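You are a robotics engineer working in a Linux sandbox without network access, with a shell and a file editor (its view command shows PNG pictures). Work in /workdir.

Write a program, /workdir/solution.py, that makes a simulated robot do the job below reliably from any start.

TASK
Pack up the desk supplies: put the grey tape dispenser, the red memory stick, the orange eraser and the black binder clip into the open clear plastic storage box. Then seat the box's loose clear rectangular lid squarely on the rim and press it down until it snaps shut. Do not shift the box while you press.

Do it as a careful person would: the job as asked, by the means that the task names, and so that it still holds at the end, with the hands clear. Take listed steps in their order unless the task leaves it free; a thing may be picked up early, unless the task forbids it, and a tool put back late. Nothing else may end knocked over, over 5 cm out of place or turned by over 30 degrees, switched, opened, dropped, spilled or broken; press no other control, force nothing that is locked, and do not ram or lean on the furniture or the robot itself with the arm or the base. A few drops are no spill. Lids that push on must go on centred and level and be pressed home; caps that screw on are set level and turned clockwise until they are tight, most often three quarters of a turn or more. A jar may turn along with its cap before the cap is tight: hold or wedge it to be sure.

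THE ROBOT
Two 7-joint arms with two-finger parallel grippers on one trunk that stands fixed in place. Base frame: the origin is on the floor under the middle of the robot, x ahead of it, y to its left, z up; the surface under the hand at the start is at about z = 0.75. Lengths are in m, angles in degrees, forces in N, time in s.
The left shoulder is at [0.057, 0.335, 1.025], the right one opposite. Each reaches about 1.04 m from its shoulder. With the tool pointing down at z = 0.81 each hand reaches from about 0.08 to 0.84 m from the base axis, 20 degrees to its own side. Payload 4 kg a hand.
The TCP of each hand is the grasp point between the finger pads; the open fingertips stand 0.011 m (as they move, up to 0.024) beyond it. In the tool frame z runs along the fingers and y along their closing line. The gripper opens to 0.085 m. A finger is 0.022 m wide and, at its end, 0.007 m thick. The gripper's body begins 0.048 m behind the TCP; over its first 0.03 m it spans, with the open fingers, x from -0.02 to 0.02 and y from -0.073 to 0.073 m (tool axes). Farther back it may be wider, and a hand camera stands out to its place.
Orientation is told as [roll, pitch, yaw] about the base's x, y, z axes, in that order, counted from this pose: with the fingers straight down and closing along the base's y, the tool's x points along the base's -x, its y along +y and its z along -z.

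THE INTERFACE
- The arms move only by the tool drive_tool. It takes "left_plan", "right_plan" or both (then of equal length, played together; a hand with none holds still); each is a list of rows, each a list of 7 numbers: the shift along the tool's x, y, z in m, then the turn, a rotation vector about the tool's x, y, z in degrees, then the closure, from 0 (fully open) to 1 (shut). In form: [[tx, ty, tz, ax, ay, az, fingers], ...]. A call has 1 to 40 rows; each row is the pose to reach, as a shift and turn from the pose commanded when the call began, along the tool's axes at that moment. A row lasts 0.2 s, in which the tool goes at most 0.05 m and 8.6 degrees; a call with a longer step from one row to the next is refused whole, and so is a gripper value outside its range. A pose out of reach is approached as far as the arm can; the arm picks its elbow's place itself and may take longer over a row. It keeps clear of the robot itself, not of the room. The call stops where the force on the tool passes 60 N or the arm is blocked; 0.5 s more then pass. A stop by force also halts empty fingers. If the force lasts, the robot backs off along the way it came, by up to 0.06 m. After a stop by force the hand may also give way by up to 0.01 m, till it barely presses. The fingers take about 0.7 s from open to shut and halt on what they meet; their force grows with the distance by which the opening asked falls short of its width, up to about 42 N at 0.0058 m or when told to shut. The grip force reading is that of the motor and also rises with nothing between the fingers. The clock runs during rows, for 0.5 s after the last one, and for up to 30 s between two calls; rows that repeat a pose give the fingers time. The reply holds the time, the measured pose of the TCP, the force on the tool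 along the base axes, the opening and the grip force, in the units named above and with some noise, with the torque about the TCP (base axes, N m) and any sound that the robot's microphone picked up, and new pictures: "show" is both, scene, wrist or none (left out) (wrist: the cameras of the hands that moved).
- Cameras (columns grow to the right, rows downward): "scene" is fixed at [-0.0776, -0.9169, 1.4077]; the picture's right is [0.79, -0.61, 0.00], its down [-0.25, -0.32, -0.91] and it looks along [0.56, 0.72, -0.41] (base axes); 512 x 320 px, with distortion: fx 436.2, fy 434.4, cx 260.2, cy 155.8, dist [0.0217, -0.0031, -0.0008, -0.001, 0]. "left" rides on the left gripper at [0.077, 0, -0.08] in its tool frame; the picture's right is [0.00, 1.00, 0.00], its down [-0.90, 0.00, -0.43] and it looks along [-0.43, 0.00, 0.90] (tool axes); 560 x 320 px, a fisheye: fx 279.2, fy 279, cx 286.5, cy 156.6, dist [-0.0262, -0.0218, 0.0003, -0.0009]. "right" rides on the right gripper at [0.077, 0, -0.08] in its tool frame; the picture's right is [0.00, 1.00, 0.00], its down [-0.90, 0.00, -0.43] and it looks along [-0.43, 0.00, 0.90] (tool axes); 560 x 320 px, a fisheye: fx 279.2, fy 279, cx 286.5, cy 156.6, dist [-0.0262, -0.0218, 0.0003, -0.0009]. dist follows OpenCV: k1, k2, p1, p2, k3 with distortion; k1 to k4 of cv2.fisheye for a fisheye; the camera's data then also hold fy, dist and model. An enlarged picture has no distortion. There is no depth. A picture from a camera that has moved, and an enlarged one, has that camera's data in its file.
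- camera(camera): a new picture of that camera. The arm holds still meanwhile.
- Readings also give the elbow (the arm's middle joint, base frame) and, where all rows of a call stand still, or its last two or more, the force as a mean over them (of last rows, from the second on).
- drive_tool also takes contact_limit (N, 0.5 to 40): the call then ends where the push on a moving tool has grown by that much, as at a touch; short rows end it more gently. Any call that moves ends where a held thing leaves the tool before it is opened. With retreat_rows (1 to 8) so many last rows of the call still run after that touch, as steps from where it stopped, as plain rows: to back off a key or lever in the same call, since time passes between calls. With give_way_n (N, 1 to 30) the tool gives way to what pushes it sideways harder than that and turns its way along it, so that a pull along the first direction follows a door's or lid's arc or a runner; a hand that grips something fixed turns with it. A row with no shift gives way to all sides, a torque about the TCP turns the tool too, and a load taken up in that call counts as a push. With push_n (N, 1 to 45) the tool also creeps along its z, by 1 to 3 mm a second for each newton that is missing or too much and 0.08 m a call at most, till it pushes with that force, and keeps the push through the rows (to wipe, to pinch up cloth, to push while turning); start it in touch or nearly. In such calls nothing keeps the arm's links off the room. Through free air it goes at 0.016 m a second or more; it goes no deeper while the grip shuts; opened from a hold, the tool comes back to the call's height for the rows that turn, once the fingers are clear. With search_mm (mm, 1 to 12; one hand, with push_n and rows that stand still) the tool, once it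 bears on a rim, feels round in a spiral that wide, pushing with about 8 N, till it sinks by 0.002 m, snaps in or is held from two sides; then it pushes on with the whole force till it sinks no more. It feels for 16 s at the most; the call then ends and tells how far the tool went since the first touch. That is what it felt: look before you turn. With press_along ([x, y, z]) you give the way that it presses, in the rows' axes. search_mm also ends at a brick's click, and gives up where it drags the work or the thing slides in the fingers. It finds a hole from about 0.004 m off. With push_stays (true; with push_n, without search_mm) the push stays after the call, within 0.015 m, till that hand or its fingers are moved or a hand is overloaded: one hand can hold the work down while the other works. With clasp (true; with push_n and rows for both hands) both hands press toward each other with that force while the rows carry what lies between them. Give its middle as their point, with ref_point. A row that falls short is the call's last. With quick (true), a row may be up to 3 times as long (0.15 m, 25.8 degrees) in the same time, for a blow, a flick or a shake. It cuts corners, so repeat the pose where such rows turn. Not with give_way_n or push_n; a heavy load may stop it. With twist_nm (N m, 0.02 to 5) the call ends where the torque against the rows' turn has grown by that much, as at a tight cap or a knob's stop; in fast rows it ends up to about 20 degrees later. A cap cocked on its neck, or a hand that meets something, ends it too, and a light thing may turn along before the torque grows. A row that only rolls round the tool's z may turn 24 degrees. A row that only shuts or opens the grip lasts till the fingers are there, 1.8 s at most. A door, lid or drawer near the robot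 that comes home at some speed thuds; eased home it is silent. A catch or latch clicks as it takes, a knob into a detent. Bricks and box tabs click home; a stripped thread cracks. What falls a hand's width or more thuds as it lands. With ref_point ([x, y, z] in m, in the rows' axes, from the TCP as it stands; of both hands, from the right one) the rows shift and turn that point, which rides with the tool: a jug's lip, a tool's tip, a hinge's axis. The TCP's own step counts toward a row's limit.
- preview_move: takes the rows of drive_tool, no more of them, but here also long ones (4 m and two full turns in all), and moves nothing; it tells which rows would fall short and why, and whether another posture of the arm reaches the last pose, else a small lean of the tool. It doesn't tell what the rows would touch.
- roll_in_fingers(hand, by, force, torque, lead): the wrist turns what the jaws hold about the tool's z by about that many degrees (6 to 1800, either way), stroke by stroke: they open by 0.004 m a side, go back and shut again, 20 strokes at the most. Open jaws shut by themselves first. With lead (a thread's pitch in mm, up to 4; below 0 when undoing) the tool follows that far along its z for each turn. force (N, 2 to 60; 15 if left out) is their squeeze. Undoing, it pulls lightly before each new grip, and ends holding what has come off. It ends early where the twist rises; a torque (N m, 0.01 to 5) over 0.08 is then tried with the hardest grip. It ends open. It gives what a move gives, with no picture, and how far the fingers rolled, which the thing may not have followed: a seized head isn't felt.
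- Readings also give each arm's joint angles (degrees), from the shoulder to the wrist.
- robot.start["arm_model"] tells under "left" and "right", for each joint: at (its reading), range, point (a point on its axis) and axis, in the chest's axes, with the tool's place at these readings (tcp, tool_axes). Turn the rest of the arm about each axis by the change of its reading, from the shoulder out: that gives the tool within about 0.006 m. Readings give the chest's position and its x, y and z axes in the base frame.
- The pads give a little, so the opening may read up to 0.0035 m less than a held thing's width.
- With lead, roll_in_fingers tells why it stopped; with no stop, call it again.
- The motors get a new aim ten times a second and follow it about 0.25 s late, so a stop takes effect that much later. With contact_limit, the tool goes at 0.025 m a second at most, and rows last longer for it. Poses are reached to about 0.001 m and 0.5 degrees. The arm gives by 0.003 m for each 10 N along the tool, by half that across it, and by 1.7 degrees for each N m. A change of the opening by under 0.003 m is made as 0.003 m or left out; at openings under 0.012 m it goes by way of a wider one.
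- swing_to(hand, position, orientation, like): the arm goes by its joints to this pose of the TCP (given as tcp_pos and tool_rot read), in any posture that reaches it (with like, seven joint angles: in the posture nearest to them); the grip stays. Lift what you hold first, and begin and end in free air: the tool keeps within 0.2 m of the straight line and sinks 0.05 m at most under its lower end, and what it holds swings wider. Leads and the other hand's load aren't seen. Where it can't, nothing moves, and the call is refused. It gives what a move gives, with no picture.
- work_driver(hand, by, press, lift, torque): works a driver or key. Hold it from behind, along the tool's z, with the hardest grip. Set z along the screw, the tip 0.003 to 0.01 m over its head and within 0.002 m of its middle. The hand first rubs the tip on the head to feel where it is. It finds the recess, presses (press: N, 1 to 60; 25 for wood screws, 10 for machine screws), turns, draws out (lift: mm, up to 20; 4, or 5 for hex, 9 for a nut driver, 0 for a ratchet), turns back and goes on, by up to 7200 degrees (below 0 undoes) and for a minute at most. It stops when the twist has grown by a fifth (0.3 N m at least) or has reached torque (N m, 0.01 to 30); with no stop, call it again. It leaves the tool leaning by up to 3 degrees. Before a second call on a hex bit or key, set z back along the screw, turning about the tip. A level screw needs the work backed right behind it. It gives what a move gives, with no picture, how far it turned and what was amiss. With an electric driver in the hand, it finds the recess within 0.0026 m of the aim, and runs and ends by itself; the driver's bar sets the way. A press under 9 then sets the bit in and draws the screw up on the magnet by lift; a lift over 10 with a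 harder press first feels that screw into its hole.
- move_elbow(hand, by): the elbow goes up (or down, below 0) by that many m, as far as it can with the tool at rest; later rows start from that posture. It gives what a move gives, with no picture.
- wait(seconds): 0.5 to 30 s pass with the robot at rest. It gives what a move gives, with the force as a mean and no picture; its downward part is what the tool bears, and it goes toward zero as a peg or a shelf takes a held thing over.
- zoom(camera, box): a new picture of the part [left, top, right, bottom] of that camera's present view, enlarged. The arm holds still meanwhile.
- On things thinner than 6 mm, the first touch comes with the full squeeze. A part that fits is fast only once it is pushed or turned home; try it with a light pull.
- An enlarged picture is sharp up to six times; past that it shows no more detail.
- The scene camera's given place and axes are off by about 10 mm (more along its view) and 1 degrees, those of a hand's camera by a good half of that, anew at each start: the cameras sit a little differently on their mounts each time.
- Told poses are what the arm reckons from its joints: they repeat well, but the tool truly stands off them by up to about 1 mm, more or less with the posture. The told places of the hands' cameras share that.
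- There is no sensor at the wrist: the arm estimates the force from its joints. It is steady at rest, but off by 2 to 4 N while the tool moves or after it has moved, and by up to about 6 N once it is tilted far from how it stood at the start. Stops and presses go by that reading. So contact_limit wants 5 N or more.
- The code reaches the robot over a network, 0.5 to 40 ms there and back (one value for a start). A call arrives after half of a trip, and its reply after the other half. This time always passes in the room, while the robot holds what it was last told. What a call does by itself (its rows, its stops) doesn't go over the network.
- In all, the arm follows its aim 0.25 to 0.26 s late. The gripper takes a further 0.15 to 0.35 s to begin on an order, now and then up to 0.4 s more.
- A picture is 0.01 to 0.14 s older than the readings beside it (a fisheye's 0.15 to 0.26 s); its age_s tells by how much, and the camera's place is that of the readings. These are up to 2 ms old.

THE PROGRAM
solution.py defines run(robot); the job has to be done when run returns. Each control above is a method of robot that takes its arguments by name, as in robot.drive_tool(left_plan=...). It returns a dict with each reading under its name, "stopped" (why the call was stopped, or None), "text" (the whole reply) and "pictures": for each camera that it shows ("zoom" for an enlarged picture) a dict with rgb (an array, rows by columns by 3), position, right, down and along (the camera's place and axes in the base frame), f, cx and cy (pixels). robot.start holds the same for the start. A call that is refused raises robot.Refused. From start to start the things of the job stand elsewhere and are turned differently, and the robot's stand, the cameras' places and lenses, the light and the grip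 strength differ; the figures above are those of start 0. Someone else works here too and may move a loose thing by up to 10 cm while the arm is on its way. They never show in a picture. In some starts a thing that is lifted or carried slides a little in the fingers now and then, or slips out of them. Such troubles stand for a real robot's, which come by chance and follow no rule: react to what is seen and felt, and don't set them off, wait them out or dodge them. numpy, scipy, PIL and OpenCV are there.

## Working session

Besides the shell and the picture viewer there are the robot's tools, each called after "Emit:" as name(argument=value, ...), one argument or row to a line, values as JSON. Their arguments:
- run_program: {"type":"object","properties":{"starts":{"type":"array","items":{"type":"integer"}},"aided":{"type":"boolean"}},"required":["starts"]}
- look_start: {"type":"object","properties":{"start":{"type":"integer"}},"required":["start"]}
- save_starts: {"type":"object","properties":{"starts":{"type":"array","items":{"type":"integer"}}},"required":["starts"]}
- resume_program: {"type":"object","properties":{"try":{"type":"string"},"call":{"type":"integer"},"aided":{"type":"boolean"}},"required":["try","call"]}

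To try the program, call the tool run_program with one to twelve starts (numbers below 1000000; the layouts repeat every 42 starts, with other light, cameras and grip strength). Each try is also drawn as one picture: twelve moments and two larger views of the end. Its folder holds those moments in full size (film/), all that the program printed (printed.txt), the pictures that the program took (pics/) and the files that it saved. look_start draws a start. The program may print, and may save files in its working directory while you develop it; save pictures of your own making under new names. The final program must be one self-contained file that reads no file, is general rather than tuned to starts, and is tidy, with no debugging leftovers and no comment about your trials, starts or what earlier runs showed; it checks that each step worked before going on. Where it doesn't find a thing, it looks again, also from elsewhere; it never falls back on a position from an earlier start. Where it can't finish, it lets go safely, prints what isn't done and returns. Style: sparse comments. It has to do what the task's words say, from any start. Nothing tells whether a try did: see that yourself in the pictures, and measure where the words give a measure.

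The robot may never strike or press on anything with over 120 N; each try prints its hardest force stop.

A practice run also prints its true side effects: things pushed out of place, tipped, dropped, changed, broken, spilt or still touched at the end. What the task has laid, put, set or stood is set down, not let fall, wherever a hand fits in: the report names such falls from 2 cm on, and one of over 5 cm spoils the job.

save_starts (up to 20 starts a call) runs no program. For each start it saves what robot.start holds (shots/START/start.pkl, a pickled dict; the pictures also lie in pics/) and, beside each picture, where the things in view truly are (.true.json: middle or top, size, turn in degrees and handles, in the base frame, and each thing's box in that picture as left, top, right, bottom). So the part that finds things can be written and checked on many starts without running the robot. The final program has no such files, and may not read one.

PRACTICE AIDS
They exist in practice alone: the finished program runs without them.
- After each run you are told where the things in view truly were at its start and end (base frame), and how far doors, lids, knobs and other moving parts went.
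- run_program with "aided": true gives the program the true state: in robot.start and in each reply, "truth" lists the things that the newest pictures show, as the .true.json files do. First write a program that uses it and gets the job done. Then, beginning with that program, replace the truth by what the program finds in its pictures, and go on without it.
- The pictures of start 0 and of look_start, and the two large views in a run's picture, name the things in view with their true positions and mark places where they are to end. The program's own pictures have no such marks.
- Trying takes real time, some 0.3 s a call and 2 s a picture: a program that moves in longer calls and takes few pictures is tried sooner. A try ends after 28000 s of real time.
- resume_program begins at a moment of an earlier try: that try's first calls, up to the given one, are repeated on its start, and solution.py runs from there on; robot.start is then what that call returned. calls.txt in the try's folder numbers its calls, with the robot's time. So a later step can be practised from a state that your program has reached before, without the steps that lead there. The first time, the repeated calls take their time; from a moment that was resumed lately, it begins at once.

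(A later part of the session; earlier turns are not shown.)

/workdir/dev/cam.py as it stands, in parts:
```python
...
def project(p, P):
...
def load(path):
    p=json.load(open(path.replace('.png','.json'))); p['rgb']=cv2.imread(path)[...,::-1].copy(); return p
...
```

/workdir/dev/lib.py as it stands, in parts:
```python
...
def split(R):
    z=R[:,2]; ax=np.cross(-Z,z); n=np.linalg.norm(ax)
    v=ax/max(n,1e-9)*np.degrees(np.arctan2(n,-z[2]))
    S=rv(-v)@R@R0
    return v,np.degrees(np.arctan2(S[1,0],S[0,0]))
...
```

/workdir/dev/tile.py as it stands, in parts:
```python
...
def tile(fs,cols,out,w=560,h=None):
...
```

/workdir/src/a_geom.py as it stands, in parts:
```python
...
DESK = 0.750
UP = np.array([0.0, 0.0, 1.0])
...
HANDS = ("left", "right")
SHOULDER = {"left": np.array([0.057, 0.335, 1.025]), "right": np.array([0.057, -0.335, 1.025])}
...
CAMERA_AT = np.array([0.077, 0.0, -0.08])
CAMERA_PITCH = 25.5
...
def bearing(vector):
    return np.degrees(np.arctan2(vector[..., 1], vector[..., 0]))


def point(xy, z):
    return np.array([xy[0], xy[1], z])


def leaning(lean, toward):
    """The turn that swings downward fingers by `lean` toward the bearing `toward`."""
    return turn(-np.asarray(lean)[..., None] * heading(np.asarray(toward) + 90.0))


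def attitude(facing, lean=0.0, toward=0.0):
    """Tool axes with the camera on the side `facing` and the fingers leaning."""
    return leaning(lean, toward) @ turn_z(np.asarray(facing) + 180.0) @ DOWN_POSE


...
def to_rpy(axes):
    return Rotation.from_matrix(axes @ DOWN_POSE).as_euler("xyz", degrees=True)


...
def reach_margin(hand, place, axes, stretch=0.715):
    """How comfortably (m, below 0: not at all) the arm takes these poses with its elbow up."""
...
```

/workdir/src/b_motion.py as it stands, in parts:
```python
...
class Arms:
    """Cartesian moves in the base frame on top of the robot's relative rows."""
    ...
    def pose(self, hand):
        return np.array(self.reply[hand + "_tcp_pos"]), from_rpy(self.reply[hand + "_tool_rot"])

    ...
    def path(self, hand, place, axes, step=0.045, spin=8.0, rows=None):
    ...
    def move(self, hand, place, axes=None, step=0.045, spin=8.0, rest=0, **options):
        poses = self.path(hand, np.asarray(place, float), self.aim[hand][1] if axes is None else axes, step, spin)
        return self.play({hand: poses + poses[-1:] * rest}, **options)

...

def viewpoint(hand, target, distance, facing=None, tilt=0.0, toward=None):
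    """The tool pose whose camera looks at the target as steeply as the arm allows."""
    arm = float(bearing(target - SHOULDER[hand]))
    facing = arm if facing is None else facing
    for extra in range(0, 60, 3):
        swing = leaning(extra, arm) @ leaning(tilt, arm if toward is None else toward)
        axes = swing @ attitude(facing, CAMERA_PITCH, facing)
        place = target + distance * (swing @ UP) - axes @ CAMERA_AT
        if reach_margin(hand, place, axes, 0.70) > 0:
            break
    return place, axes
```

View /workdir/viz/a.png

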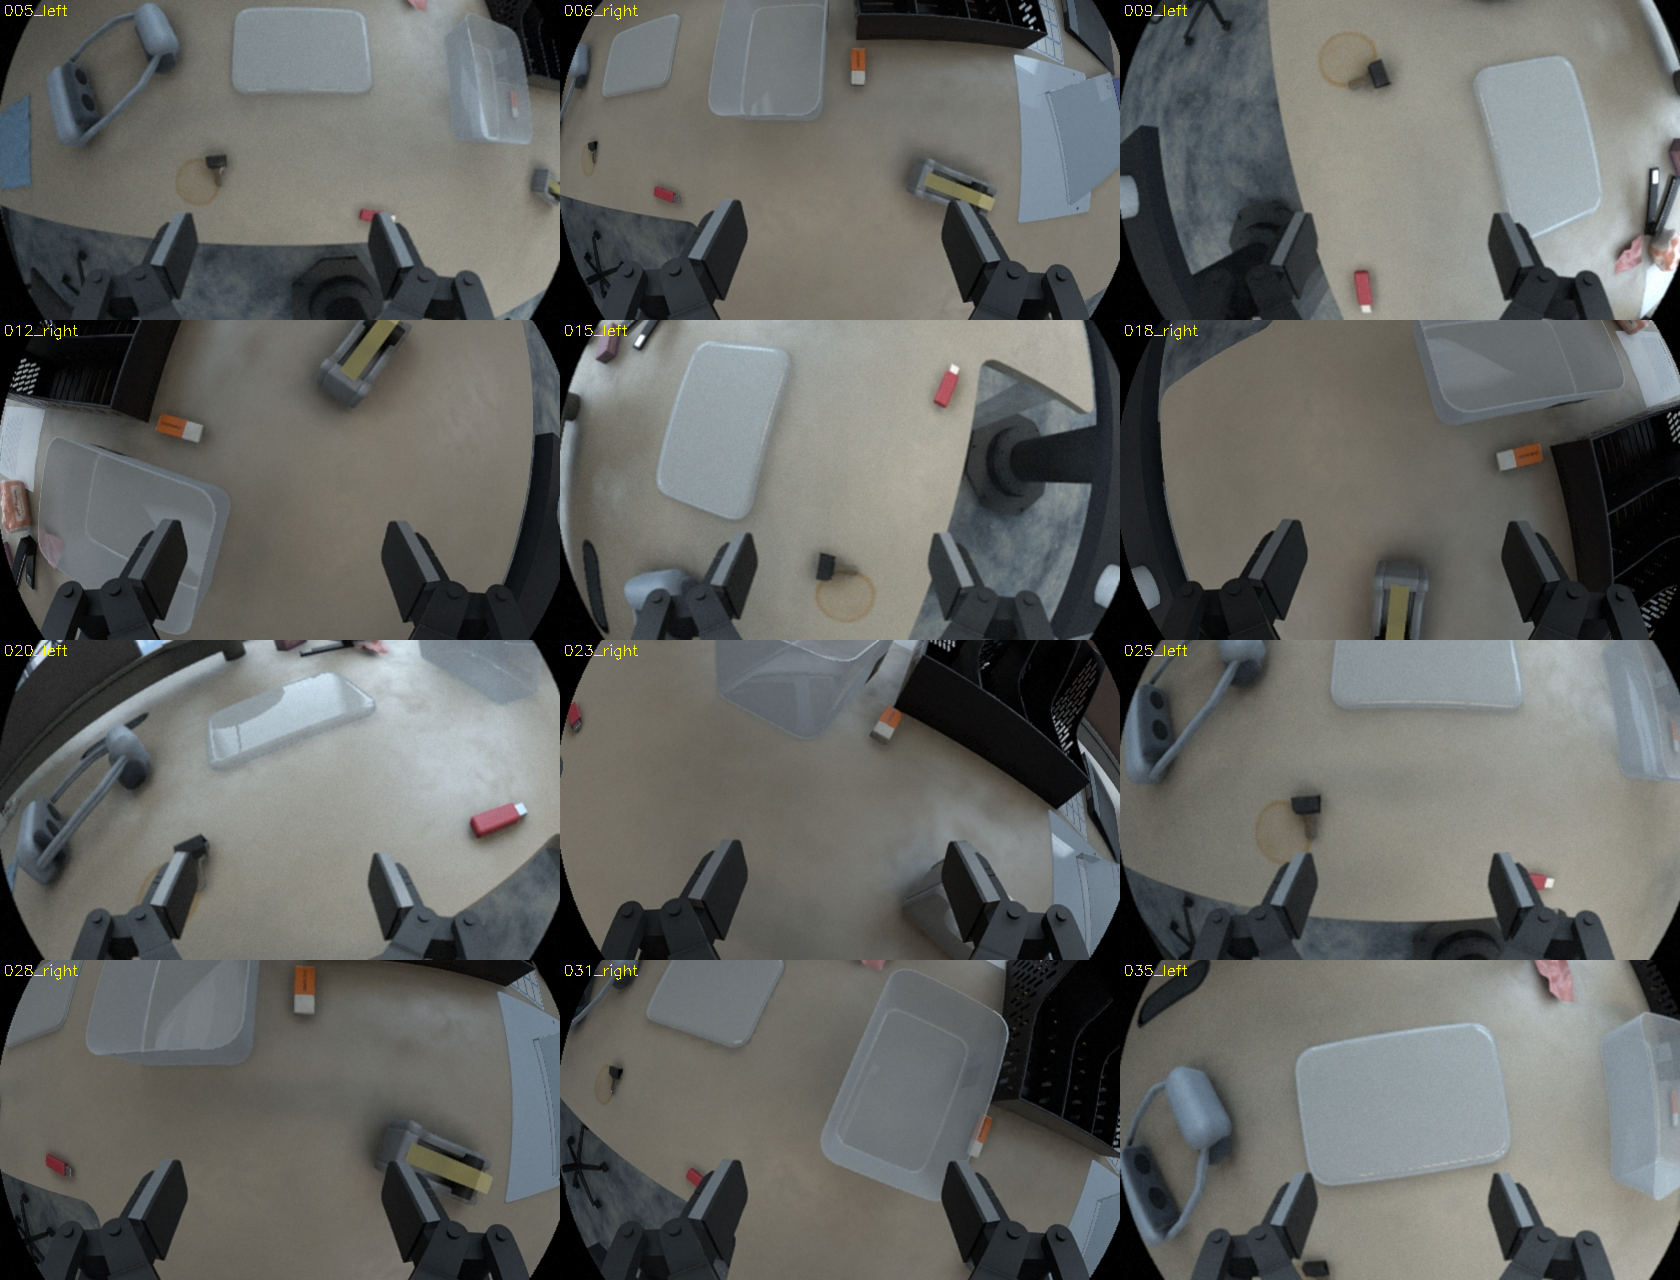

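```bash
cd /workdir && python3 - <<'EOF'
s=open('src/b_motion.py').read()
i=s.index('def viewpoint')
s=s[:i]+'''def viewpoint(hand, target, distance, facing=0.0):
    """The reachable tool pose whose camera looks at the target most steeply, or None.

    `facing` is the wished-for turn of the camera's side from the arm's bearing."""
    arm = bearing(target - SHOULDER[hand])
    tilt, side = (v.ravel() for v in np.meshgrid(np.arange(-21.0, 46.0, 3.0), np.arange(-90.0, 91.0, 10.0)))
    swing = leaning(tilt, arm + 0 * tilt)
    axes = swing @ attitude(arm + side, CAMERA_PITCH + 0 * side, arm + side)
    place = target + distance * (swing @ UP) - axes @ CAMERA_AT
    cost = np.where(reach_margin(hand, place, axes, 0.705) > 0, abs(tilt) + 0.6 * abs(side - facing), np.inf)
    best = cost.argmin()
    return (place[best], axes[best]) if np.isfinite(cost[best]) else None

'''
open('src/b_motion.py','w').write(s)
EOF
cat > dev/exp_survey.py <<'EOF'

import pickle
def run(robot):
    a=Arms(robot); out=[]; TR={}
    def upd(r):
        for t in r.get('truth') or []: TR[t['name']]=t
    upd(robot.start)
    T={'left':np.array([0.71,0.25,DESK]),'right':np.array([0.68,-0.24,DESK])}
    for h in HANDS:
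        a.swing(h,*viewpoint(h,T[h],0.46,0),[0,20,0,70,0,60,0])
    def shot(h,tag):
        r=robot.camera(camera=h); upd(r)
        out.append(dict(hand=h,tag=tag,pic=r['pictures'][h],pose=a.pose(h),aim=a.aim[h],truth=dict(TR)))
    def view(h,tag,t,d,f=0):
        P=viewpoint(h,np.array(t),d,f)
        if P is None: print('none',h,tag); return
        if not a.move(h,*P,rest=2): print('FAIL',h,tag,a.reply['stopped'],a.reply[h+'_joint angles'])
        shot(h,tag)
    for h in HANDS: shot(h,'survey')
    c=lambda n,z:point(TR[n]['centre'],z)
    a.move('right',*viewpoint('right',np.array([0.5,-0.42,DESK]),0.46,0))
    for d,f in ((0.30,-60),(0.36,0),(0.30,60),(0.24,0)): view('left','lid',c('box lid',0.76),d,f)
    for n in ('memory stick','binder clip'): view('left',n,c(n,0.76),0.25)
    view('left','box',c('storage box',0.852),0.30)
    a.move('left',*viewpoint('left',np.array([0.5,0.45,DESK]),0.46,0))
    for d,f in ((0.27,-60),(0.34,0),(0.27,60),(0.21,0)): view('right','box',c('storage box',0.852),d,f)
    view('right','eraser',c('eraser',0.76),0.26)
    view('right','tape dispenser',c('tape dispenser',0.8),0.25)
    pickle.dump(out,open('survey.pkl','wb'))
EOF
cat src/a_geom.py src/b_motion.py dev/exp_survey.py > solution.py
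python3 -c "
from solution import *
for h,t,ds in (('left',[0.88,0.22,0.76],(0.3,0.36,0.24)),('right',[0.84,0.0,0.852],(0.27,0.34,0.21)),('right',[0.57,0.0,0.852],(0.27,0.34,0.21)),('left',[0.84,-0.14,0.852],(0.3,)),('right',[0.49,-0.15,0.76],(0.26,)),('left',[0.5,0.45,0.75],(0.46,))):
 for d in ds:
  for f in (0,60,-60):
    p,R=viewpoint(h,np.array(t),d,f); print(h,t,d,f,p.round(3),to_rpy(R).round(1),reach_margin(h,p,R).round(3),(R@[-0.431,0,0.9025]).round(2))
"
```

```text
left [0.88, 0.22, 0.76] 0.3 0 [0.845 0.225 0.955] [  0.   25.5 172. ] 0.02 [-0.  0. -1.]
left [0.88, 0.22, 0.76] 0.3 60 [0.819 0.198 0.947] [  12.1   31.  -122.2] 0.025 [ 0.21 -0.03 -0.98]
left [0.88, 0.22, 0.76] 0.3 -60 [0.827 0.258 0.947] [-12.1  31.  106.3] 0.025 [ 0.21 -0.03 -0.98]
left [0.88, 0.22, 0.76] 0.36 0 [0.832 0.227 1.012] [  0.   28.5 172. ] 0.029 [ 0.05 -0.01 -1.  ]
left [0.88, 0.22, 0.76] 0.36 60 [0.806 0.2   1.005] [  12.1   31.  -122.2] 0.018 [ 0.21 -0.03 -0.98]
left [0.88, 0.22, 0.76] 0.36 -60 [0.815 0.26  1.005] [-12.1  31.  106.3] 0.018 [ 0.21 -0.03 -0.98]
left [0.88, 0.22, 0.76] 0.24 0 [0.845 0.225 0.895] [  0.   25.5 172. ] 0.036 [-0.  0. -1.]
left [0.88, 0.22, 0.76] 0.24 60 [0.831 0.196 0.888] [  12.1   31.  -122.2] 0.026 [ 0.21 -0.03 -0.98]
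left [0.88, 0.22, 0.76] 0.24 -60 [0.839 0.256 0.888] [-12.1  31.  106.3] 0.026 [ 0.21 -0.03 -0.98]
right [0.84, 0.0, 0.852] 0.27 0 [ 0.792 -0.02   1.012] [   0.    31.5 -156.8] 0.03 [ 0.1   0.04 -0.99]
right [0.84, 0.0, 0.852] 0.27 60 [ 0.79  -0.054  1.003] [ 18.7  33.3 -87.6] 0.027 [ 0.28  0.12 -0.95]
right [0.84, 0.0, 0.852] 0.27 -60 [7.660e-01 1.000e-03 1.003e+00] [-18.7  33.3 133.9] 0.027 [ 0.28  0.12 -0.95]
right [0.84, 0.0, 0.852] 0.34 0 [ 0.774 -0.028  1.078] [   0.    34.5 -156.8] 0.036 [ 0.14  0.06 -0.99]
right [0.84, 0.0, 0.852] 0.34 60 [ 0.77  -0.063  1.07 ] [ 18.7  33.3 -87.6] 0.022 [ 0.28  0.12 -0.95]
right [0.84, 0.0, 0.852] 0.34 -60 [ 0.746 -0.007  1.07 ] [-18.7  33.3 133.9] 0.022 [ 0.28  0.12 -0.95]
right [0.84, 0.0, 0.852] 0.21 0 [ 0.803 -0.016  0.955] [   0.    28.5 -156.8] 0.022 [ 0.05  0.02 -1.  ]
right [0.84, 0.0, 0.852] 0.21 60 [ 0.81  -0.042  0.95 ] [  10.9   32.8 -101.5] 0.013 [ 0.19  0.08 -0.98]
right [0.84, 0.0, 0.852] 0.21 -60 [0.783 0.009 0.946] [-18.7  33.3 133.9] 0.026 [ 0.28  0.12 -0.95]
right [0.57, 0.0, 0.852] 0.27 0 [ 0.541 -0.019  1.017] [   0.    25.5 -146.9] 0.054 [-0. -0. -1.]
right [0.57, 0.0, 0.852] 0.27 60 [ 0.572 -0.035  1.017] [  0.   25.5 -86.9] 0.073 [ 0. -0. -1.]
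right [0.57, 0.0, 0.852] 0.27 -60 [0.539 0.016 1.017] [  0.   25.5 153.1] 0.073 [-0.  0. -1.]
right [0.57, 0.0, 0.852] 0.34 0 [ 0.541 -0.019  1.087] [   0.    25.5 -146.9] 0.078 [-0. -0. -1.]
right [0.57, 0.0, 0.852] 0.34 60 [ 0.572 -0.035  1.087] [  0.   25.5 -86.9] 0.051 [ 0. -0. -1.]
right [0.57, 0.0, 0.852] 0.34 -60 [0.539 0.016 1.087] [  0.   25.5 153.1] 0.051 [-0.  0. -1.]
right [0.57, 0.0, 0.852] 0.21 0 [ 0.541 -0.019  0.957] [   0.    25.5 -146.9] 0.034 [-0. -0. -1.]
right [0.57, 0.0, 0.852] 0.21 60 [ 0.572 -0.035  0.957] [  0.   25.5 -86.9] 0.089 [ 0. -0. -1.]
right [0.57, 0.0, 0.852] 0.21 -60 [0.539 0.016 0.957] [  0.   25.5 153.1] 0.089 [-0.  0. -1.]
left [0.84, -0.14, 0.852] 0.3 0 [ 0.776 -0.101  1.035] [ -0.   37.5 148.8] 0.014 [ 0.18 -0.11 -0.98]
left [0.84, -0.14, 0.852] 0.3 60 [ 0.743 -0.117  1.023] [  25.5   35.2 -138.1] 0.015 [ 0.35 -0.21 -0.91]
left [0.84, -0.14, 0.852] 0.3 -60 [ 0.774 -0.065  1.023] [-25.5  35.2  75.6] 0.015 [ 0.35 -0.21 -0.91]
right [0.49, -0.15, 0.76] 0.26 0 [ 0.465 -0.161  0.916] [   0.    22.5 -156.9] 0.012 [-0.05 -0.02 -1.  ]
right [0.49, -0.15, 0.76] 0.26 60 [ 0.486 -0.185  0.915] [  0.   25.5 -96.9] 0.068 [-0. -0. -1.]
right [0.49, -0.15, 0.76] 0.26 -60 [ 0.462 -0.129  0.915] [  0.   25.5 143.1] 0.068 [-0.  0. -1.]
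left [0.5, 0.45, 0.75] 0.46 0 [0.466 0.441 1.105] [   0.    25.5 -165.4] 0.077 [-0. -0. -1.]
left [0.5, 0.45, 0.75] 0.46 60 [0.491 0.416 1.105] [   0.    25.5 -105.4] 0.06 [-0. -0. -1.]
left [0.5, 0.45, 0.75] 0.46 -60 [0.475 0.475 1.105] [  0.   25.5 134.6] 0.06 [-0.  0. -1.]
```

Emit:
run_program(
  starts=[0,1,2,3,4,5,6,7,8,9,10,11],
  aided=true,
)

```text
start 0: the program ran to its end; ended at 58 s after 32 calls; force stops 0; side effects: none; picture: runs/020_start0/film.png
truly, at the start (base frame, m): tape dispenser middle [0.507, -0.267, 0.786], turned 55.0 degrees; storage box middle [0.768, -0.091, 0.801], turned -104.0 degrees; memory stick middle [0.518, 0.179, 0.755], turned 144.0 degrees; eraser middle [0.588, -0.011, 0.756], turned 78.0 degrees; binder clip middle [0.578, 0.447, 0.758], turned -168.0 degrees
truly, at the end (base frame, m): tape dispenser middle [0.507, -0.267, 0.786], turned 55.0 degrees; storage box middle [0.768, -0.091, 0.801], turned -104.0 degrees; memory stick middle [0.518, 0.179, 0.755], turned 144.0 degrees; eraser middle [0.588, -0.011, 0.756], turned 78.0 degrees; binder clip middle [0.578, 0.447, 0.758], turned -168.0 degrees
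truly, parts that move: stapler arm turns from -22 (shut) to 0 (open) degrees: -22 at the start, -22 to -22 on the way, -22 at the end; clip box lid turns from 0 (shut) to 150 (open) degrees: -0 at the start, -0 to -0 on the way, -0 at the end

start 1: the program ran to its end; ended at 55 s after 32 calls; force stops 0; side effects: none; picture: runs/020_start1/film.png
truly, at the start (base frame, m): tape dispenser middle [0.558, -0.388, 0.786], turned -157.0 degrees; storage box middle [0.756, -0.127, 0.801], turned 5.0 degrees; memory stick middle [0.698, 0.229, 0.755], turned -164.0 degrees; eraser middle [0.727, -0.288, 0.756], turned 173.0 degrees; binder clip middle [0.732, 0.126, 0.758], turned 146.0 degrees
truly, at the end (base frame, m): tape dispenser middle [0.558, -0.388, 0.786], turned -157.0 degrees; storage box middle [0.756, -0.127, 0.801], turned 5.0 degrees; memory stick middle [0.698, 0.229, 0.755], turned -164.0 degrees; eraser middle [0.727, -0.288, 0.756], turned 173.0 degrees; binder clip middle [0.732, 0.126, 0.758], turned 146.0 degrees; clear report folder cover flap middle [0.693, -0.676, 0.754], turned to -0.0 degrees (shut 0.0, open 180.0); report folder middle [0.693, -0.677, 0.753], turned 90.0 degrees
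truly, parts that move: stapler arm turns from -22 (shut) to 0 (open) degrees: -22 at the start, -22 to -22 on the way, -22 at the end; clip box lid turns from 0 (shut) to 150 (open) degrees: -0 at the start, -0 to -0 on the way, -0 at the end; clear report folder cover flap turns from 0 (shut) to 180 (open) degrees: -0 at the start, -0 to -0 on the way, -0 at the end

start 2: the program ran to its end; ended at 55 s after 32 calls; force stops 0; side effects: none; picture: runs/020_start2/film.png
truly, at the start (base frame, m): tape dispenser middle [0.628, -0.258, 0.786], turned 171.0 degrees; storage box middle [0.839, -0.005, 0.801], turned 53.0 degrees; memory stick middle [0.61, 0.209, 0.755], turned 132.0 degrees; eraser middle [0.639, 0.012, 0.756], turned 41.0 degrees; binder clip middle [0.692, 0.224, 0.758], turned -100.0 degrees
truly, at the end (base frame, m): tape dispenser middle [0.628, -0.258, 0.786], turned 171.0 degrees; storage box middle [0.839, -0.005, 0.801], turned 53.0 degrees; memory stick middle [0.61, 0.209, 0.755], turned 132.0 degrees; eraser middle [0.639, 0.012, 0.756], turned 41.0 degrees; binder clip middle [0.692, 0.224, 0.758], turned -100.0 degrees; clear report folder cover flap middle [0.693, -0.626, 0.754], turned to -0.0 degrees (shut 0.0, open 180.0); report folder middle [0.693, -0.627, 0.753], turned 90.0 degrees
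truly, parts that move: stapler arm turns from -22 (shut) to 0 (open) degrees: -22 at the start, -22 to -22 on the way, -22 at the end; clip box lid turns from 0 (shut) to 150 (open) degrees: -0 at the start, -0 to -0 on the way, -0 at the end; clear report folder cover flap turns from 0 (shut) to 180 (open) degrees: -0 at the start, -0 to -0 on the way, -0 at the end

start 3: the program ran to its end; ended at 56 s after 32 calls; force stops 0; side effects: none; picture: runs/020_start3/film.png
truly, at the start (base frame, m): tape dispenser middle [0.573, -0.162, 0.786], turned 123.0 degrees; storage box middle [0.771, -0.091, 0.801], turned 103.0 degrees; memory stick middle [0.589, 0.339, 0.755], turned -53.0 degrees; eraser middle [0.72, -0.302, 0.756], turned 84.0 degrees; binder clip middle [0.516, 0.122, 0.758], turned -150.0 degrees
truly, at the end (base frame, m): tape dispenser middle [0.573, -0.162, 0.786], turned 123.0 degrees; storage box middle [0.771, -0.091, 0.801], turned 103.0 degrees; memory stick middle [0.589, 0.339, 0.755], turned -53.0 degrees; eraser middle [0.72, -0.302, 0.756], turned 84.0 degrees; binder clip middle [0.516, 0.122, 0.758], turned -150.0 degrees
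truly, parts that move: stapler arm turns from -22 (shut) to 0 (open) degrees: -22 at the start, -22 to -22 on the way, -22 at the end; clip box lid turns from 0 (shut) to 150 (open) degrees: -0 at the start, -0 to -0 on the way, -0 at the end; clear report folder cover flap turns from 0 (shut) to 180 (open) degrees: -0 at the start, -0 to -0 on the way, -0 at the end

start 4: the program ran to its end; ended at 55 s after 32 calls; force stops 0; side effects: none; picture: runs/020_start4/film.png
truly, at the start (base frame, m): tape dispenser middle [0.686, -0.383, 0.786], turned -35.0 degrees; storage box middle [0.79, -0.05, 0.801], turned 41.0 degrees; memory stick middle [0.618, 0.122, 0.755], turned 2.0 degrees; eraser middle [0.556, -0.078, 0.756], turned 114.0 degrees; binder clip middle [0.595, 0.231, 0.758], turned 125.0 degrees
truly, at the end (base frame, m): tape dispenser middle [0.686, -0.383, 0.786], turned -35.0 degrees; storage box middle [0.79, -0.05, 0.801], turned 41.0 degrees; memory stick middle [0.618, 0.122, 0.755], turned 2.0 degrees; eraser middle [0.556, -0.078, 0.756], turned 114.0 degrees; binder clip middle [0.595, 0.231, 0.758], turned 125.0 degrees; clear report folder cover flap middle [0.693, -0.676, 0.754], turned to -0.0 degrees (shut 0.0, open 180.0); report folder middle [0.693, -0.677, 0.753], turned 90.0 degrees; file rack middle [0.993, -0.414, 0.891], turned -86.0 degrees; sticky label middle [0.901, -0.622, 0.751], turned -99.0 degrees; sticky label middle [0.897, -0.649, 0.751], turned -99.0 degrees; sticky label middle [0.893, -0.676, 0.751], turned -99.0 degrees; sticky label middle [0.947, -0.629, 0.751], turned -99.0 degrees; sticky label middle [0.888, -0.703, 0.751], turned -99.0 degrees; sticky label middle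 [0.943, -0.656, 0.751], turned -99.0 degrees
truly, parts that move: stapler arm turns from -22 (shut) to 0 (open) degrees: -22 at the start, -22 to -22 on the way, -22 at the end; clip box lid turns from 0 (shut) to 150 (open) degrees: -0 at the start, -0 to -0 on the way, -0 at the end; clear report folder cover flap turns from 0 (shut) to 180 (open) degrees: -0 at the start, -0 to -0 on the way, -0 at the end

start 5: the program ran to its end; ended at 56 s after 32 calls; force stops 0; side effects: none; picture: runs/020_start5/film.png
truly, at the start (base frame, m): tape dispenser middle [0.699, -0.257, 0.786], turned 128.0 degrees; storage box middle [0.721, -0.039, 0.801], turned 148.0 degrees; memory stick middle [0.576, 0.313, 0.755], turned 50.0 degrees; eraser middle [0.529, 0.002, 0.756], turned 63.0 degrees; binder clip middle [0.64, 0.13, 0.758], turned -137.0 degrees
truly, at the end (base frame, m): tape dispenser middle [0.699, -0.257, 0.786], turned 128.0 degrees; storage box middle [0.721, -0.039, 0.801], turned 148.0 degrees; memory stick middle [0.576, 0.313, 0.755], turned 50.0 degrees; eraser middle [0.529, 0.002, 0.756], turned 63.0 degrees; binder clip middle [0.64, 0.13, 0.758], turned -137.0 degrees; file rack middle [0.943, -0.414, 0.891], turned -86.0 degrees; torn wrapper middle [0.966, -0.015, 0.757], its own corners [[0.928, -0.039, 0.751], [0.995, -0.04, 0.767], [1.004, 0.011, 0.753], [0.935, 0.013, 0.77]], 89% lying open
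truly, parts that move: stapler arm turns from -22 (shut) to 0 (open) degrees: -22 at the start, -22 to -22 on the way, -22 at the end; clip box lid turns from 0 (shut) to 150 (open) degrees: -0 at the start, -0 to -0 on the way, -0 at the end

start 6: the program ran to its end; ended at 57 s after 32 calls; force stops 0; side effects: none; picture: runs/020_start6/film.png
truly, at the start (base frame, m): tape dispenser middle [0.64, -0.411, 0.786], turned -169.0 degrees; storage box middle [0.757, -0.032, 0.801], turned 144.0 degrees; memory stick middle [0.511, 0.344, 0.755], turned 20.0 degrees; eraser middle [0.58, -0.21, 0.756], turned 157.0 degrees; binder clip middle [0.567, 0.488, 0.758], turned 109.0 degrees
truly, at the end (base frame, m): tape dispenser middle [0.64, -0.411, 0.786], turned -169.0 degrees; storage box middle [0.757, -0.032, 0.801], turned 144.0 degrees; memory stick middle [0.511, 0.344, 0.755], turned 20.0 degrees; eraser middle [0.58, -0.21, 0.756], turned 157.0 degrees; binder clip middle [0.567, 0.488, 0.758], turned 109.0 degrees; clear report folder cover flap middle [0.643, -0.626, 0.754], turned to -0.0 degrees (shut 0.0, open 180.0); report folder middle [0.643, -0.627, 0.753], turned 90.0 degrees; sticky label middle [0.851, -0.572, 0.751], turned -99.0 degrees; sticky label middle [0.847, -0.599, 0.751], turned -99.0 degrees; sticky label middle [0.843, -0.625, 0.751], turned -99.0 degrees; sticky label middle [0.896, -0.565, 0.751], turned -93.0 degrees; sticky label middle [0.839, -0.652, 0.751], turned -99.0 degrees; sticky label middle [0.897, -0.579, 0.751], turned -99.0 degrees; file rack middle [0.943, -0.364, 0.891], turned -86.0 degrees; sticky label middle [0.893, -0.606, 0.751], turned -99.0 degrees; display book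 cover flap middle [0.667, -0.763, 0.768], turned to -0.0 degrees (shut 0.0, open 180.0)
truly, parts that move: clear report folder cover flap turns from 0 (shut) to 180 (open) degrees: -0 at the start, -0 to -0 on the way, -0 at the end; stapler arm turns from -22 (shut) to 0 (open) degrees: -22 at the start, -22 to -22 on the way, -22 at the end; clip box lid turns from 0 (shut) to 150 (open) degrees: -0 at the start, -0 to -0 on the way, -0 at the end; display book cover flap turns from 0 (shut) to 180 (open) degrees: -0 at the start, -0 to -0 on the way, -0 at the end

start 7: the program ran to its end; ended at 57 s after 32 calls; force stops 0; side effects: none; picture: runs/020_start7/film.png
truly, at the start (base frame, m): tape dispenser middle [0.569, -0.347, 0.786], turned 122.0 degrees; storage box middle [0.73, -0.109, 0.801], turned -23.0 degrees; memory stick middle [0.605, 0.283, 0.755], turned -27.0 degrees; eraser middle [0.7, -0.399, 0.756], turned -84.0 degrees; binder clip middle [0.712, 0.061, 0.758], turned 2.0 degrees
truly, at the end (base frame, m): tape dispenser middle [0.569, -0.347, 0.786], turned 122.0 degrees; storage box middle [0.73, -0.109, 0.801], turned -23.0 degrees; memory stick middle [0.605, 0.283, 0.755], turned -27.0 degrees; eraser middle [0.7, -0.399, 0.756], turned -84.0 degrees; binder clip middle [0.712, 0.061, 0.758], turned 2.0 degrees
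truly, parts that move: stapler arm turns from -22 (shut) to 0 (open) degrees: -22 at the start, -22 to -22 on the way, -22 at the end; clip box lid turns from 0 (shut) to 150 (open) degrees: -0 at the start, -0 to -0 on the way, -0 at the end; clear report folder cover flap turns from 0 (shut) to 180 (open) degrees: -0 at the start, -0 to -0 on the way, -0 at the end

start 8: the program ran to its end; ended at 58 s after 32 calls; force stops 0; side effects: none; picture: runs/020_start8/film.png
truly, at the start (base frame, m): tape dispenser middle [0.542, -0.356, 0.786], turned -161.0 degrees; storage box middle [0.833, -0.086, 0.801], turned 86.0 degrees; memory stick middle [0.539, 0.275, 0.755], turned -128.0 degrees; eraser middle [0.651, -0.04, 0.756], turned -168.0 degrees; binder clip middle [0.558, 0.179, 0.758], turned -3.0 degrees
truly, at the end (base frame, m): tape dispenser middle [0.542, -0.356, 0.786], turned -161.0 degrees; storage box middle [0.833, -0.086, 0.801], turned 86.0 degrees; memory stick middle [0.539, 0.275, 0.755], turned -128.0 degrees; eraser middle [0.651, -0.04, 0.756], turned -168.0 degrees; binder clip middle [0.558, 0.179, 0.758], turned -3.0 degrees; clear report folder cover flap middle [0.643, -0.676, 0.754], turned to -0.0 degrees (shut 0.0, open 180.0); report folder middle [0.643, -0.677, 0.753], turned 90.0 degrees
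truly, parts that move: stapler arm turns from -22 (shut) to 0 (open) degrees: -22 at the start, -22 to -22 on the way, -22 at the end; clip box lid turns from 0 (shut) to 150 (open) degrees: -0 at the start, -0 to -0 on the way, -0 at the end; clear report folder cover flap turns from 0 (shut) to 180 (open) degrees: -0 at the start, -0 to -0 on the way, -0 at the end

start 9: the program ran to its end; ended at 58 s after 32 calls; force stops 0; side effects: none; picture: runs/020_start9/film.png
truly, at the start (base frame, m): tape dispenser middle [0.691, -0.446, 0.786], turned 31.0 degrees; storage box middle [0.83, -0.099, 0.801], turned -156.0 degrees; memory stick middle [0.594, 0.182, 0.755], turned -155.0 degrees; eraser middle [0.632, -0.113, 0.756], turned 123.0 degrees; binder clip middle [0.738, 0.314, 0.758], turned -144.0 degrees
truly, at the end (base frame, m): tape dispenser middle [0.691, -0.446, 0.786], turned 31.0 degrees; storage box middle [0.83, -0.099, 0.801], turned -156.0 degrees; memory stick middle [0.594, 0.182, 0.755], turned -155.0 degrees; eraser middle [0.632, -0.113, 0.756], turned 123.0 degrees; binder clip middle [0.738, 0.314, 0.758], turned -144.0 degrees; clear report folder cover flap middle [0.693, -0.676, 0.754], turned to -0.0 degrees (shut 0.0, open 180.0); report folder middle [0.693, -0.677, 0.753], turned 90.0 degrees; sticky label middle [0.901, -0.622, 0.751], turned -99.0 degrees; sticky label middle [0.897, -0.649, 0.751], turned -99.0 degrees; sticky label middle [0.893, -0.676, 0.751], turned -99.0 degrees; file rack middle [0.993, -0.414, 0.891], turned -86.0 degrees; sticky label middle [0.946, -0.615, 0.751], turned -94.0 degrees; sticky label middle [0.947, -0.629, 0.751], turned -99.0 degrees; sticky label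 middle [0.888, -0.703, 0.751], turned -99.0 degrees; sticky label middle [0.943, -0.656, 0.751], turned -99.0 degrees; display book cover flap middle [0.716, -0.813, 0.768], turned to -0.0 degrees (shut 0.0, open 180.0)
truly, parts that move: stapler arm turns from -22 (shut) to 0 (open) degrees: -22 at the start, -22 to -22 on the way, -22 at the end; clip box lid turns from 0 (shut) to 150 (open) degrees: -0 at the start, -0 to -0 on the way, -0 at the end; clear report folder cover flap turns from 0 (shut) to 180 (open) degrees: -0 at the start, -0 to -0 on the way, -0 at the end; display book cover flap turns from 0 (shut) to 180 (open) degrees: -0 at the start, -0 to -0 on the way, -0 at the end

start 10: the program ran to its end; ended at 55 s after 32 calls; force stops 0; side effects: none; picture: runs/020_start10/film.png
truly, at the start (base frame, m): tape dispenser middle [0.601, -0.413, 0.786], turned -111.0 degrees; storage box middle [0.82, -0.133, 0.801], turned -2.0 degrees; memory stick middle [0.581, 0.094, 0.755], turned -101.0 degrees; eraser middle [0.798, -0.257, 0.756], turned 178.0 degrees; binder clip middle [0.661, 0.361, 0.758], turned 94.0 degrees
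truly, at the end (base frame, m): tape dispenser middle [0.601, -0.413, 0.786], turned -111.0 degrees; storage box middle [0.82, -0.133, 0.801], turned -2.0 degrees; memory stick middle [0.581, 0.094, 0.755], turned -101.0 degrees; eraser middle [0.798, -0.257, 0.756], turned 178.0 degrees; binder clip middle [0.661, 0.361, 0.758], turned 94.0 degrees; clear report folder cover flap middle [0.693, -0.676, 0.754], turned to -0.0 degrees (shut 0.0, open 180.0); report folder middle [0.693, -0.677, 0.753], turned 90.0 degrees; sticky label middle [0.901, -0.622, 0.751], turned -99.0 degrees
truly, parts that move: stapler arm turns from -22 (shut) to 0 (open) degrees: -22 at the start, -22 to -22 on the way, -22 at the end; clip box lid turns from 0 (shut) to 150 (open) degrees: -0 at the start, -0 to -0 on the way, -0 at the end; clear report folder cover flap turns from 0 (shut) to 180 (open) degrees: -0 at the start, -0 to -0 on the way, -0 at the end

start 11: the program ran to its end; ended at 57 s after 32 calls; force stops 0; side effects: none; picture: runs/020_start11/film.png
truly, at the start (base frame, m): tape dispenser middle [0.698, -0.345, 0.786], turned 20.0 degrees; storage box middle [0.793, -0.102, 0.801], turned -165.0 degrees; memory stick middle [0.533, 0.178, 0.755], turned -106.0 degrees; eraser middle [0.492, -0.152, 0.756], turned -103.0 degrees; binder clip middle [0.695, 0.333, 0.758], turned -138.0 degrees
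truly, at the end (base frame, m): tape dispenser middle [0.698, -0.345, 0.786], turned 20.0 degrees; storage box middle [0.793, -0.102, 0.801], turned -165.0 degrees; memory stick middle [0.533, 0.178, 0.755], turned -106.0 degrees; eraser middle [0.492, -0.152, 0.756], turned -103.0 degrees; binder clip middle [0.695, 0.333, 0.758], turned -138.0 degrees; file rack middle [0.943, -0.414, 0.891], turned -86.0 degrees; clear report folder cover flap middle [0.643, -0.676, 0.754], turned to -0.0 degrees (shut 0.0, open 180.0); sticky label middle [0.851, -0.622, 0.751], turned -99.0 degrees; report folder middle [0.643, -0.677, 0.753], turned 90.0 degrees; sticky label middle [0.847, -0.649, 0.751], turned -99.0 degrees; sticky label middle [0.897, -0.629, 0.751], turned -99.0 degrees; sticky label middle [0.843, -0.675, 0.751], turned -99.0 degrees; sticky label middle [0.893, -0.656, 0.751], turned -99.0 degrees; sticky label middle [0.942, -0.618, 0.751], turned -93.0 degrees; sticky label middle [0.839, -0.702, 0.751], turned -99.0 degrees; sticky label middle [0.943, -0.636, 0.751], turned -99.0 degrees
truly, parts that move: stapler arm turns from -22 (shut) to 0 (open) degrees: -22 at the start, -22 to -22 on the way, -22 at the end; clip box lid turns from 0 (shut) to 150 (open) degrees: -0 at the start, -0 to -0 on the way, -0 at the end; clear report folder cover flap turns from 0 (shut) to 180 (open) degrees: -0 at the start, -0 to -0 on the way, -0 at the end
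```

```bash
cd /workdir && cat > dev/data.py <<'EOF'
import pickle,glob,numpy as np
def surveys():
    D={}
    for f in sorted(glob.glob('/workdir/runs/*/survey.pkl')):
        if '/019_' in f: continue
        D[int(f.split('_start')[1].split('/')[0])]=pickle.load(open(f,'rb'))
    return dict(sorted(D.items()))
EOF
python3 - <<'EOF'
import sys; sys.path.insert(0,'dev')
from data import *; from tile import tile
D=surveys()
ims=[[v for v in D[s] if v['tag']=='box' and v['hand']=='right'][1]['pic']['rgb'][...,::-1] for s in D]
tile(ims,3,'viz/a.png')
print([ (v['hand'],v['tag']) for v in D[0]]); print({k:v for k,v in D[0][0]['pic'].items() if k!='rgb'})
print([D[s][-1]['truth'].get('box lid',{}).get('centre') for s in D])
import numpy as np
print({(v['pic']['f'],v['pic']['cx'],v['pic']['cy'],tuple(v['pic']['dist'])) for s in D for v in D[s]})
EOF
```

```text
[('left', 'survey'), ('right', 'survey'), ('left', 'lid'), ('left', 'lid'), ('left', 'lid'), ('left', 'lid'), ('left', 'memory stick'), ('left', 'binder clip'), ('left', 'box'), ('right', 'box'), ('right', 'box'), ('right', 'box'), ('right', 'box'), ('right', 'eraser'), ('right', 'tape dispenser')]
{'position': array([0.709 , 0.2494, 1.2097]), 'right': array([-0.1266, -0.992 , -0.0016]), 'down': array([-9.920e-01,  1.266e-01,  5.000e-04]), 'along': array([-4.0e-04,  1.6e-03, -1.0e+00]), 'f': 279.2, 'cx': 286.5, 'cy': 156.6, 'fy': 279.0, 'dist': array([-0.0262, -0.0218,  0.0003, -0.0009]), 'model': 'fisheye', 'age_s': 0.209}
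[[0.82, 0.22, 0.755], [0.87, 0.22, 0.755], [0.87, 0.27, 0.755], [0.82, 0.22, 0.755], [0.87, 0.22, 0.755], [0.82, 0.22, 0.755], [0.82, 0.27, 0.755], [0.87, 0.17, 0.755], [0.82, 0.22, 0.755], [0.87, 0.22, 0.755], [0.87, 0.22, 0.755], [0.82, 0.22, 0.755]]
{(279.2, 286.5, 156.6, (np.float64(-0.0262), np.float64(-0.0218), np.float64(0.0003), np.float64(-0.0009)))}
```

View /workdir/viz/a.png

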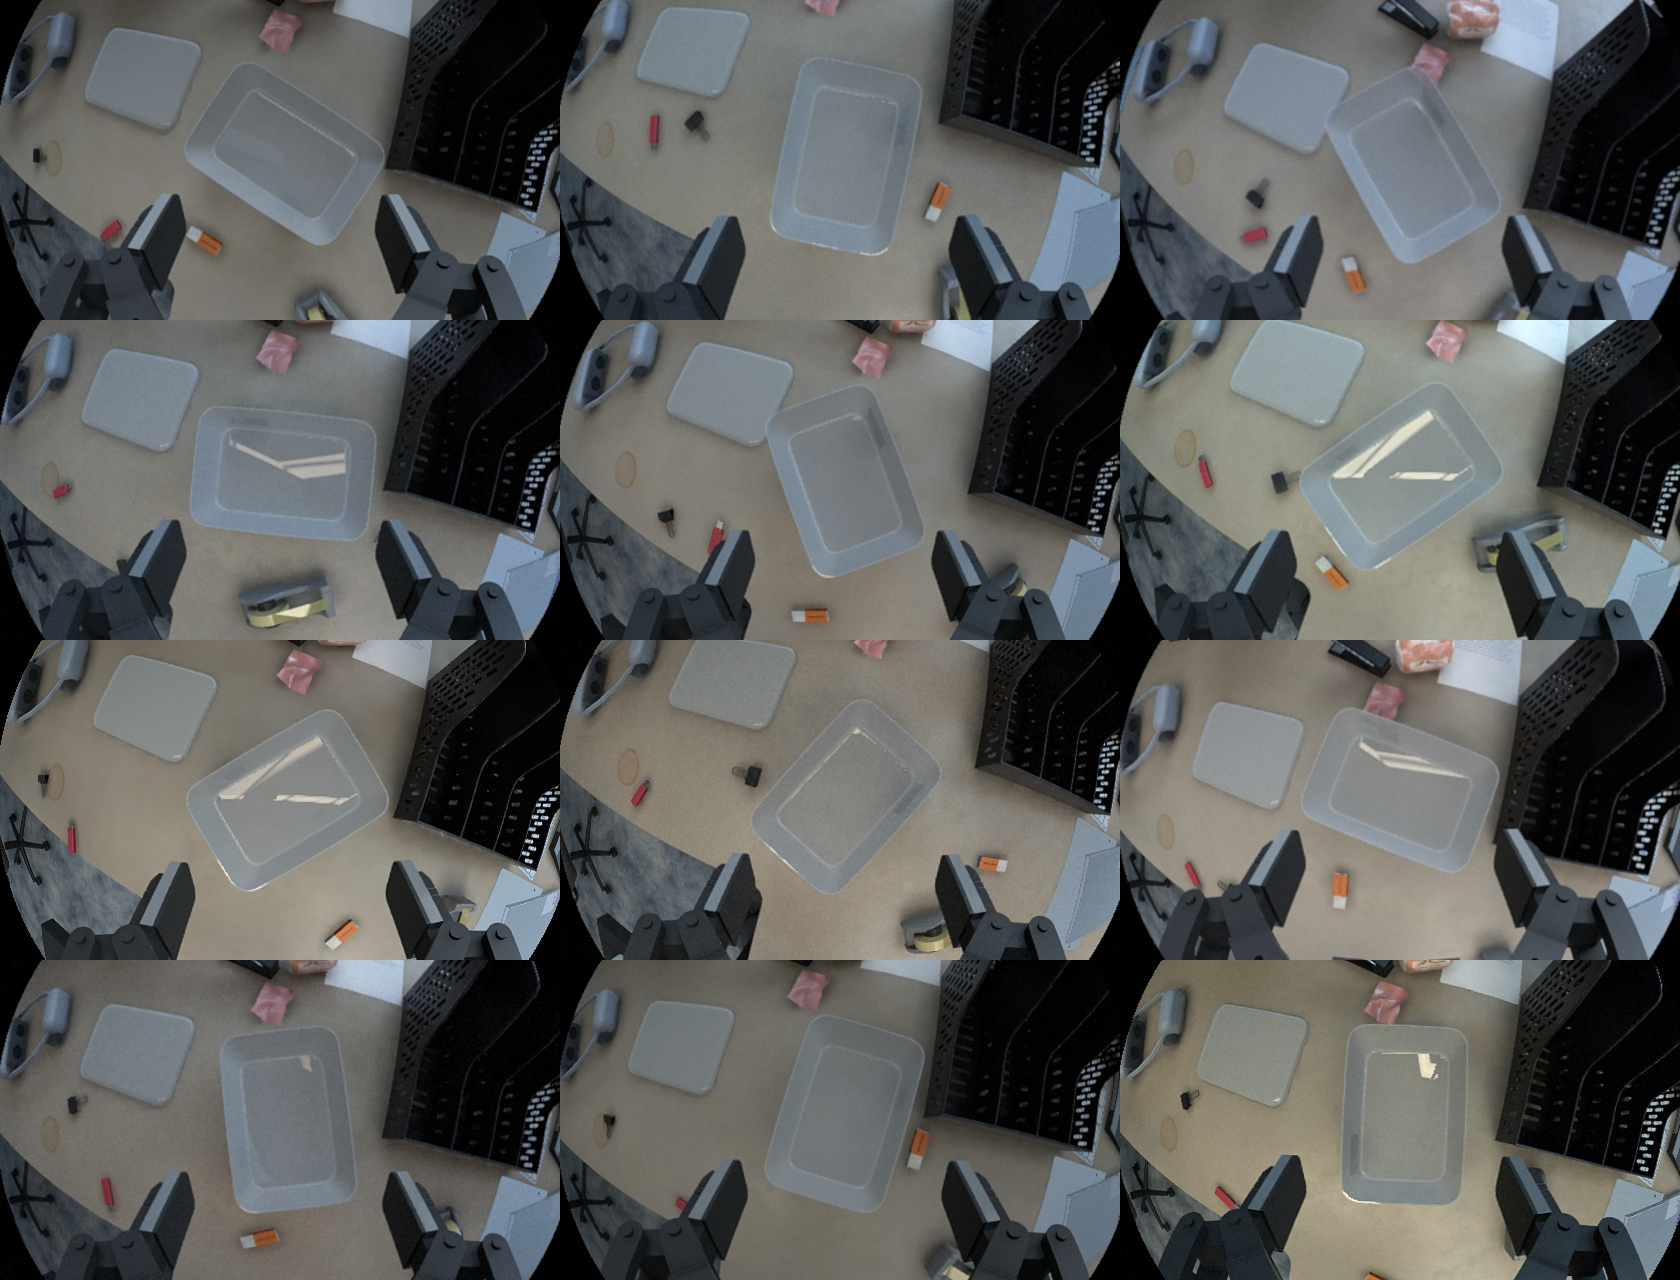

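```bash
cd /workdir && python3 - <<'EOF'
import sys; sys.path.insert(0,'dev')
from data import *; from tile import tile; from cam import *
D=surveys(); ims=[]
for name,z,half in (('binder clip',0.76,0.05),('memory stick',0.758,0.05),('eraser',0.759,0.05),('tape dispenser',0.79,0.1)):
  for s in D:
    v=[v for v in D[s] if v['tag']==name][0]; t=v['truth'][name]; c=t['centre']; a=np.radians(t['yaw'])
    u=np.linspace(-half,half,270); U,V=np.meshgrid(u,-u[25:-25])
    P=np.stack([c[0]+U*np.cos(a)-V*np.sin(a),c[1]+U*np.sin(a)+V*np.cos(a),U*0+z],-1)
    uv=project(v['pic'],P).astype(np.float32); im=cv2.remap(v['pic']['rgb'],uv[...,0],uv[...,1],cv2.INTER_CUBIC)[...,::-1].copy()
    ims.append(np.clip(im*1.3,0,255).astype(np.uint8))
tile(ims,6,'viz/a.png',270,220)
EOF
```

```text
(no output)
```

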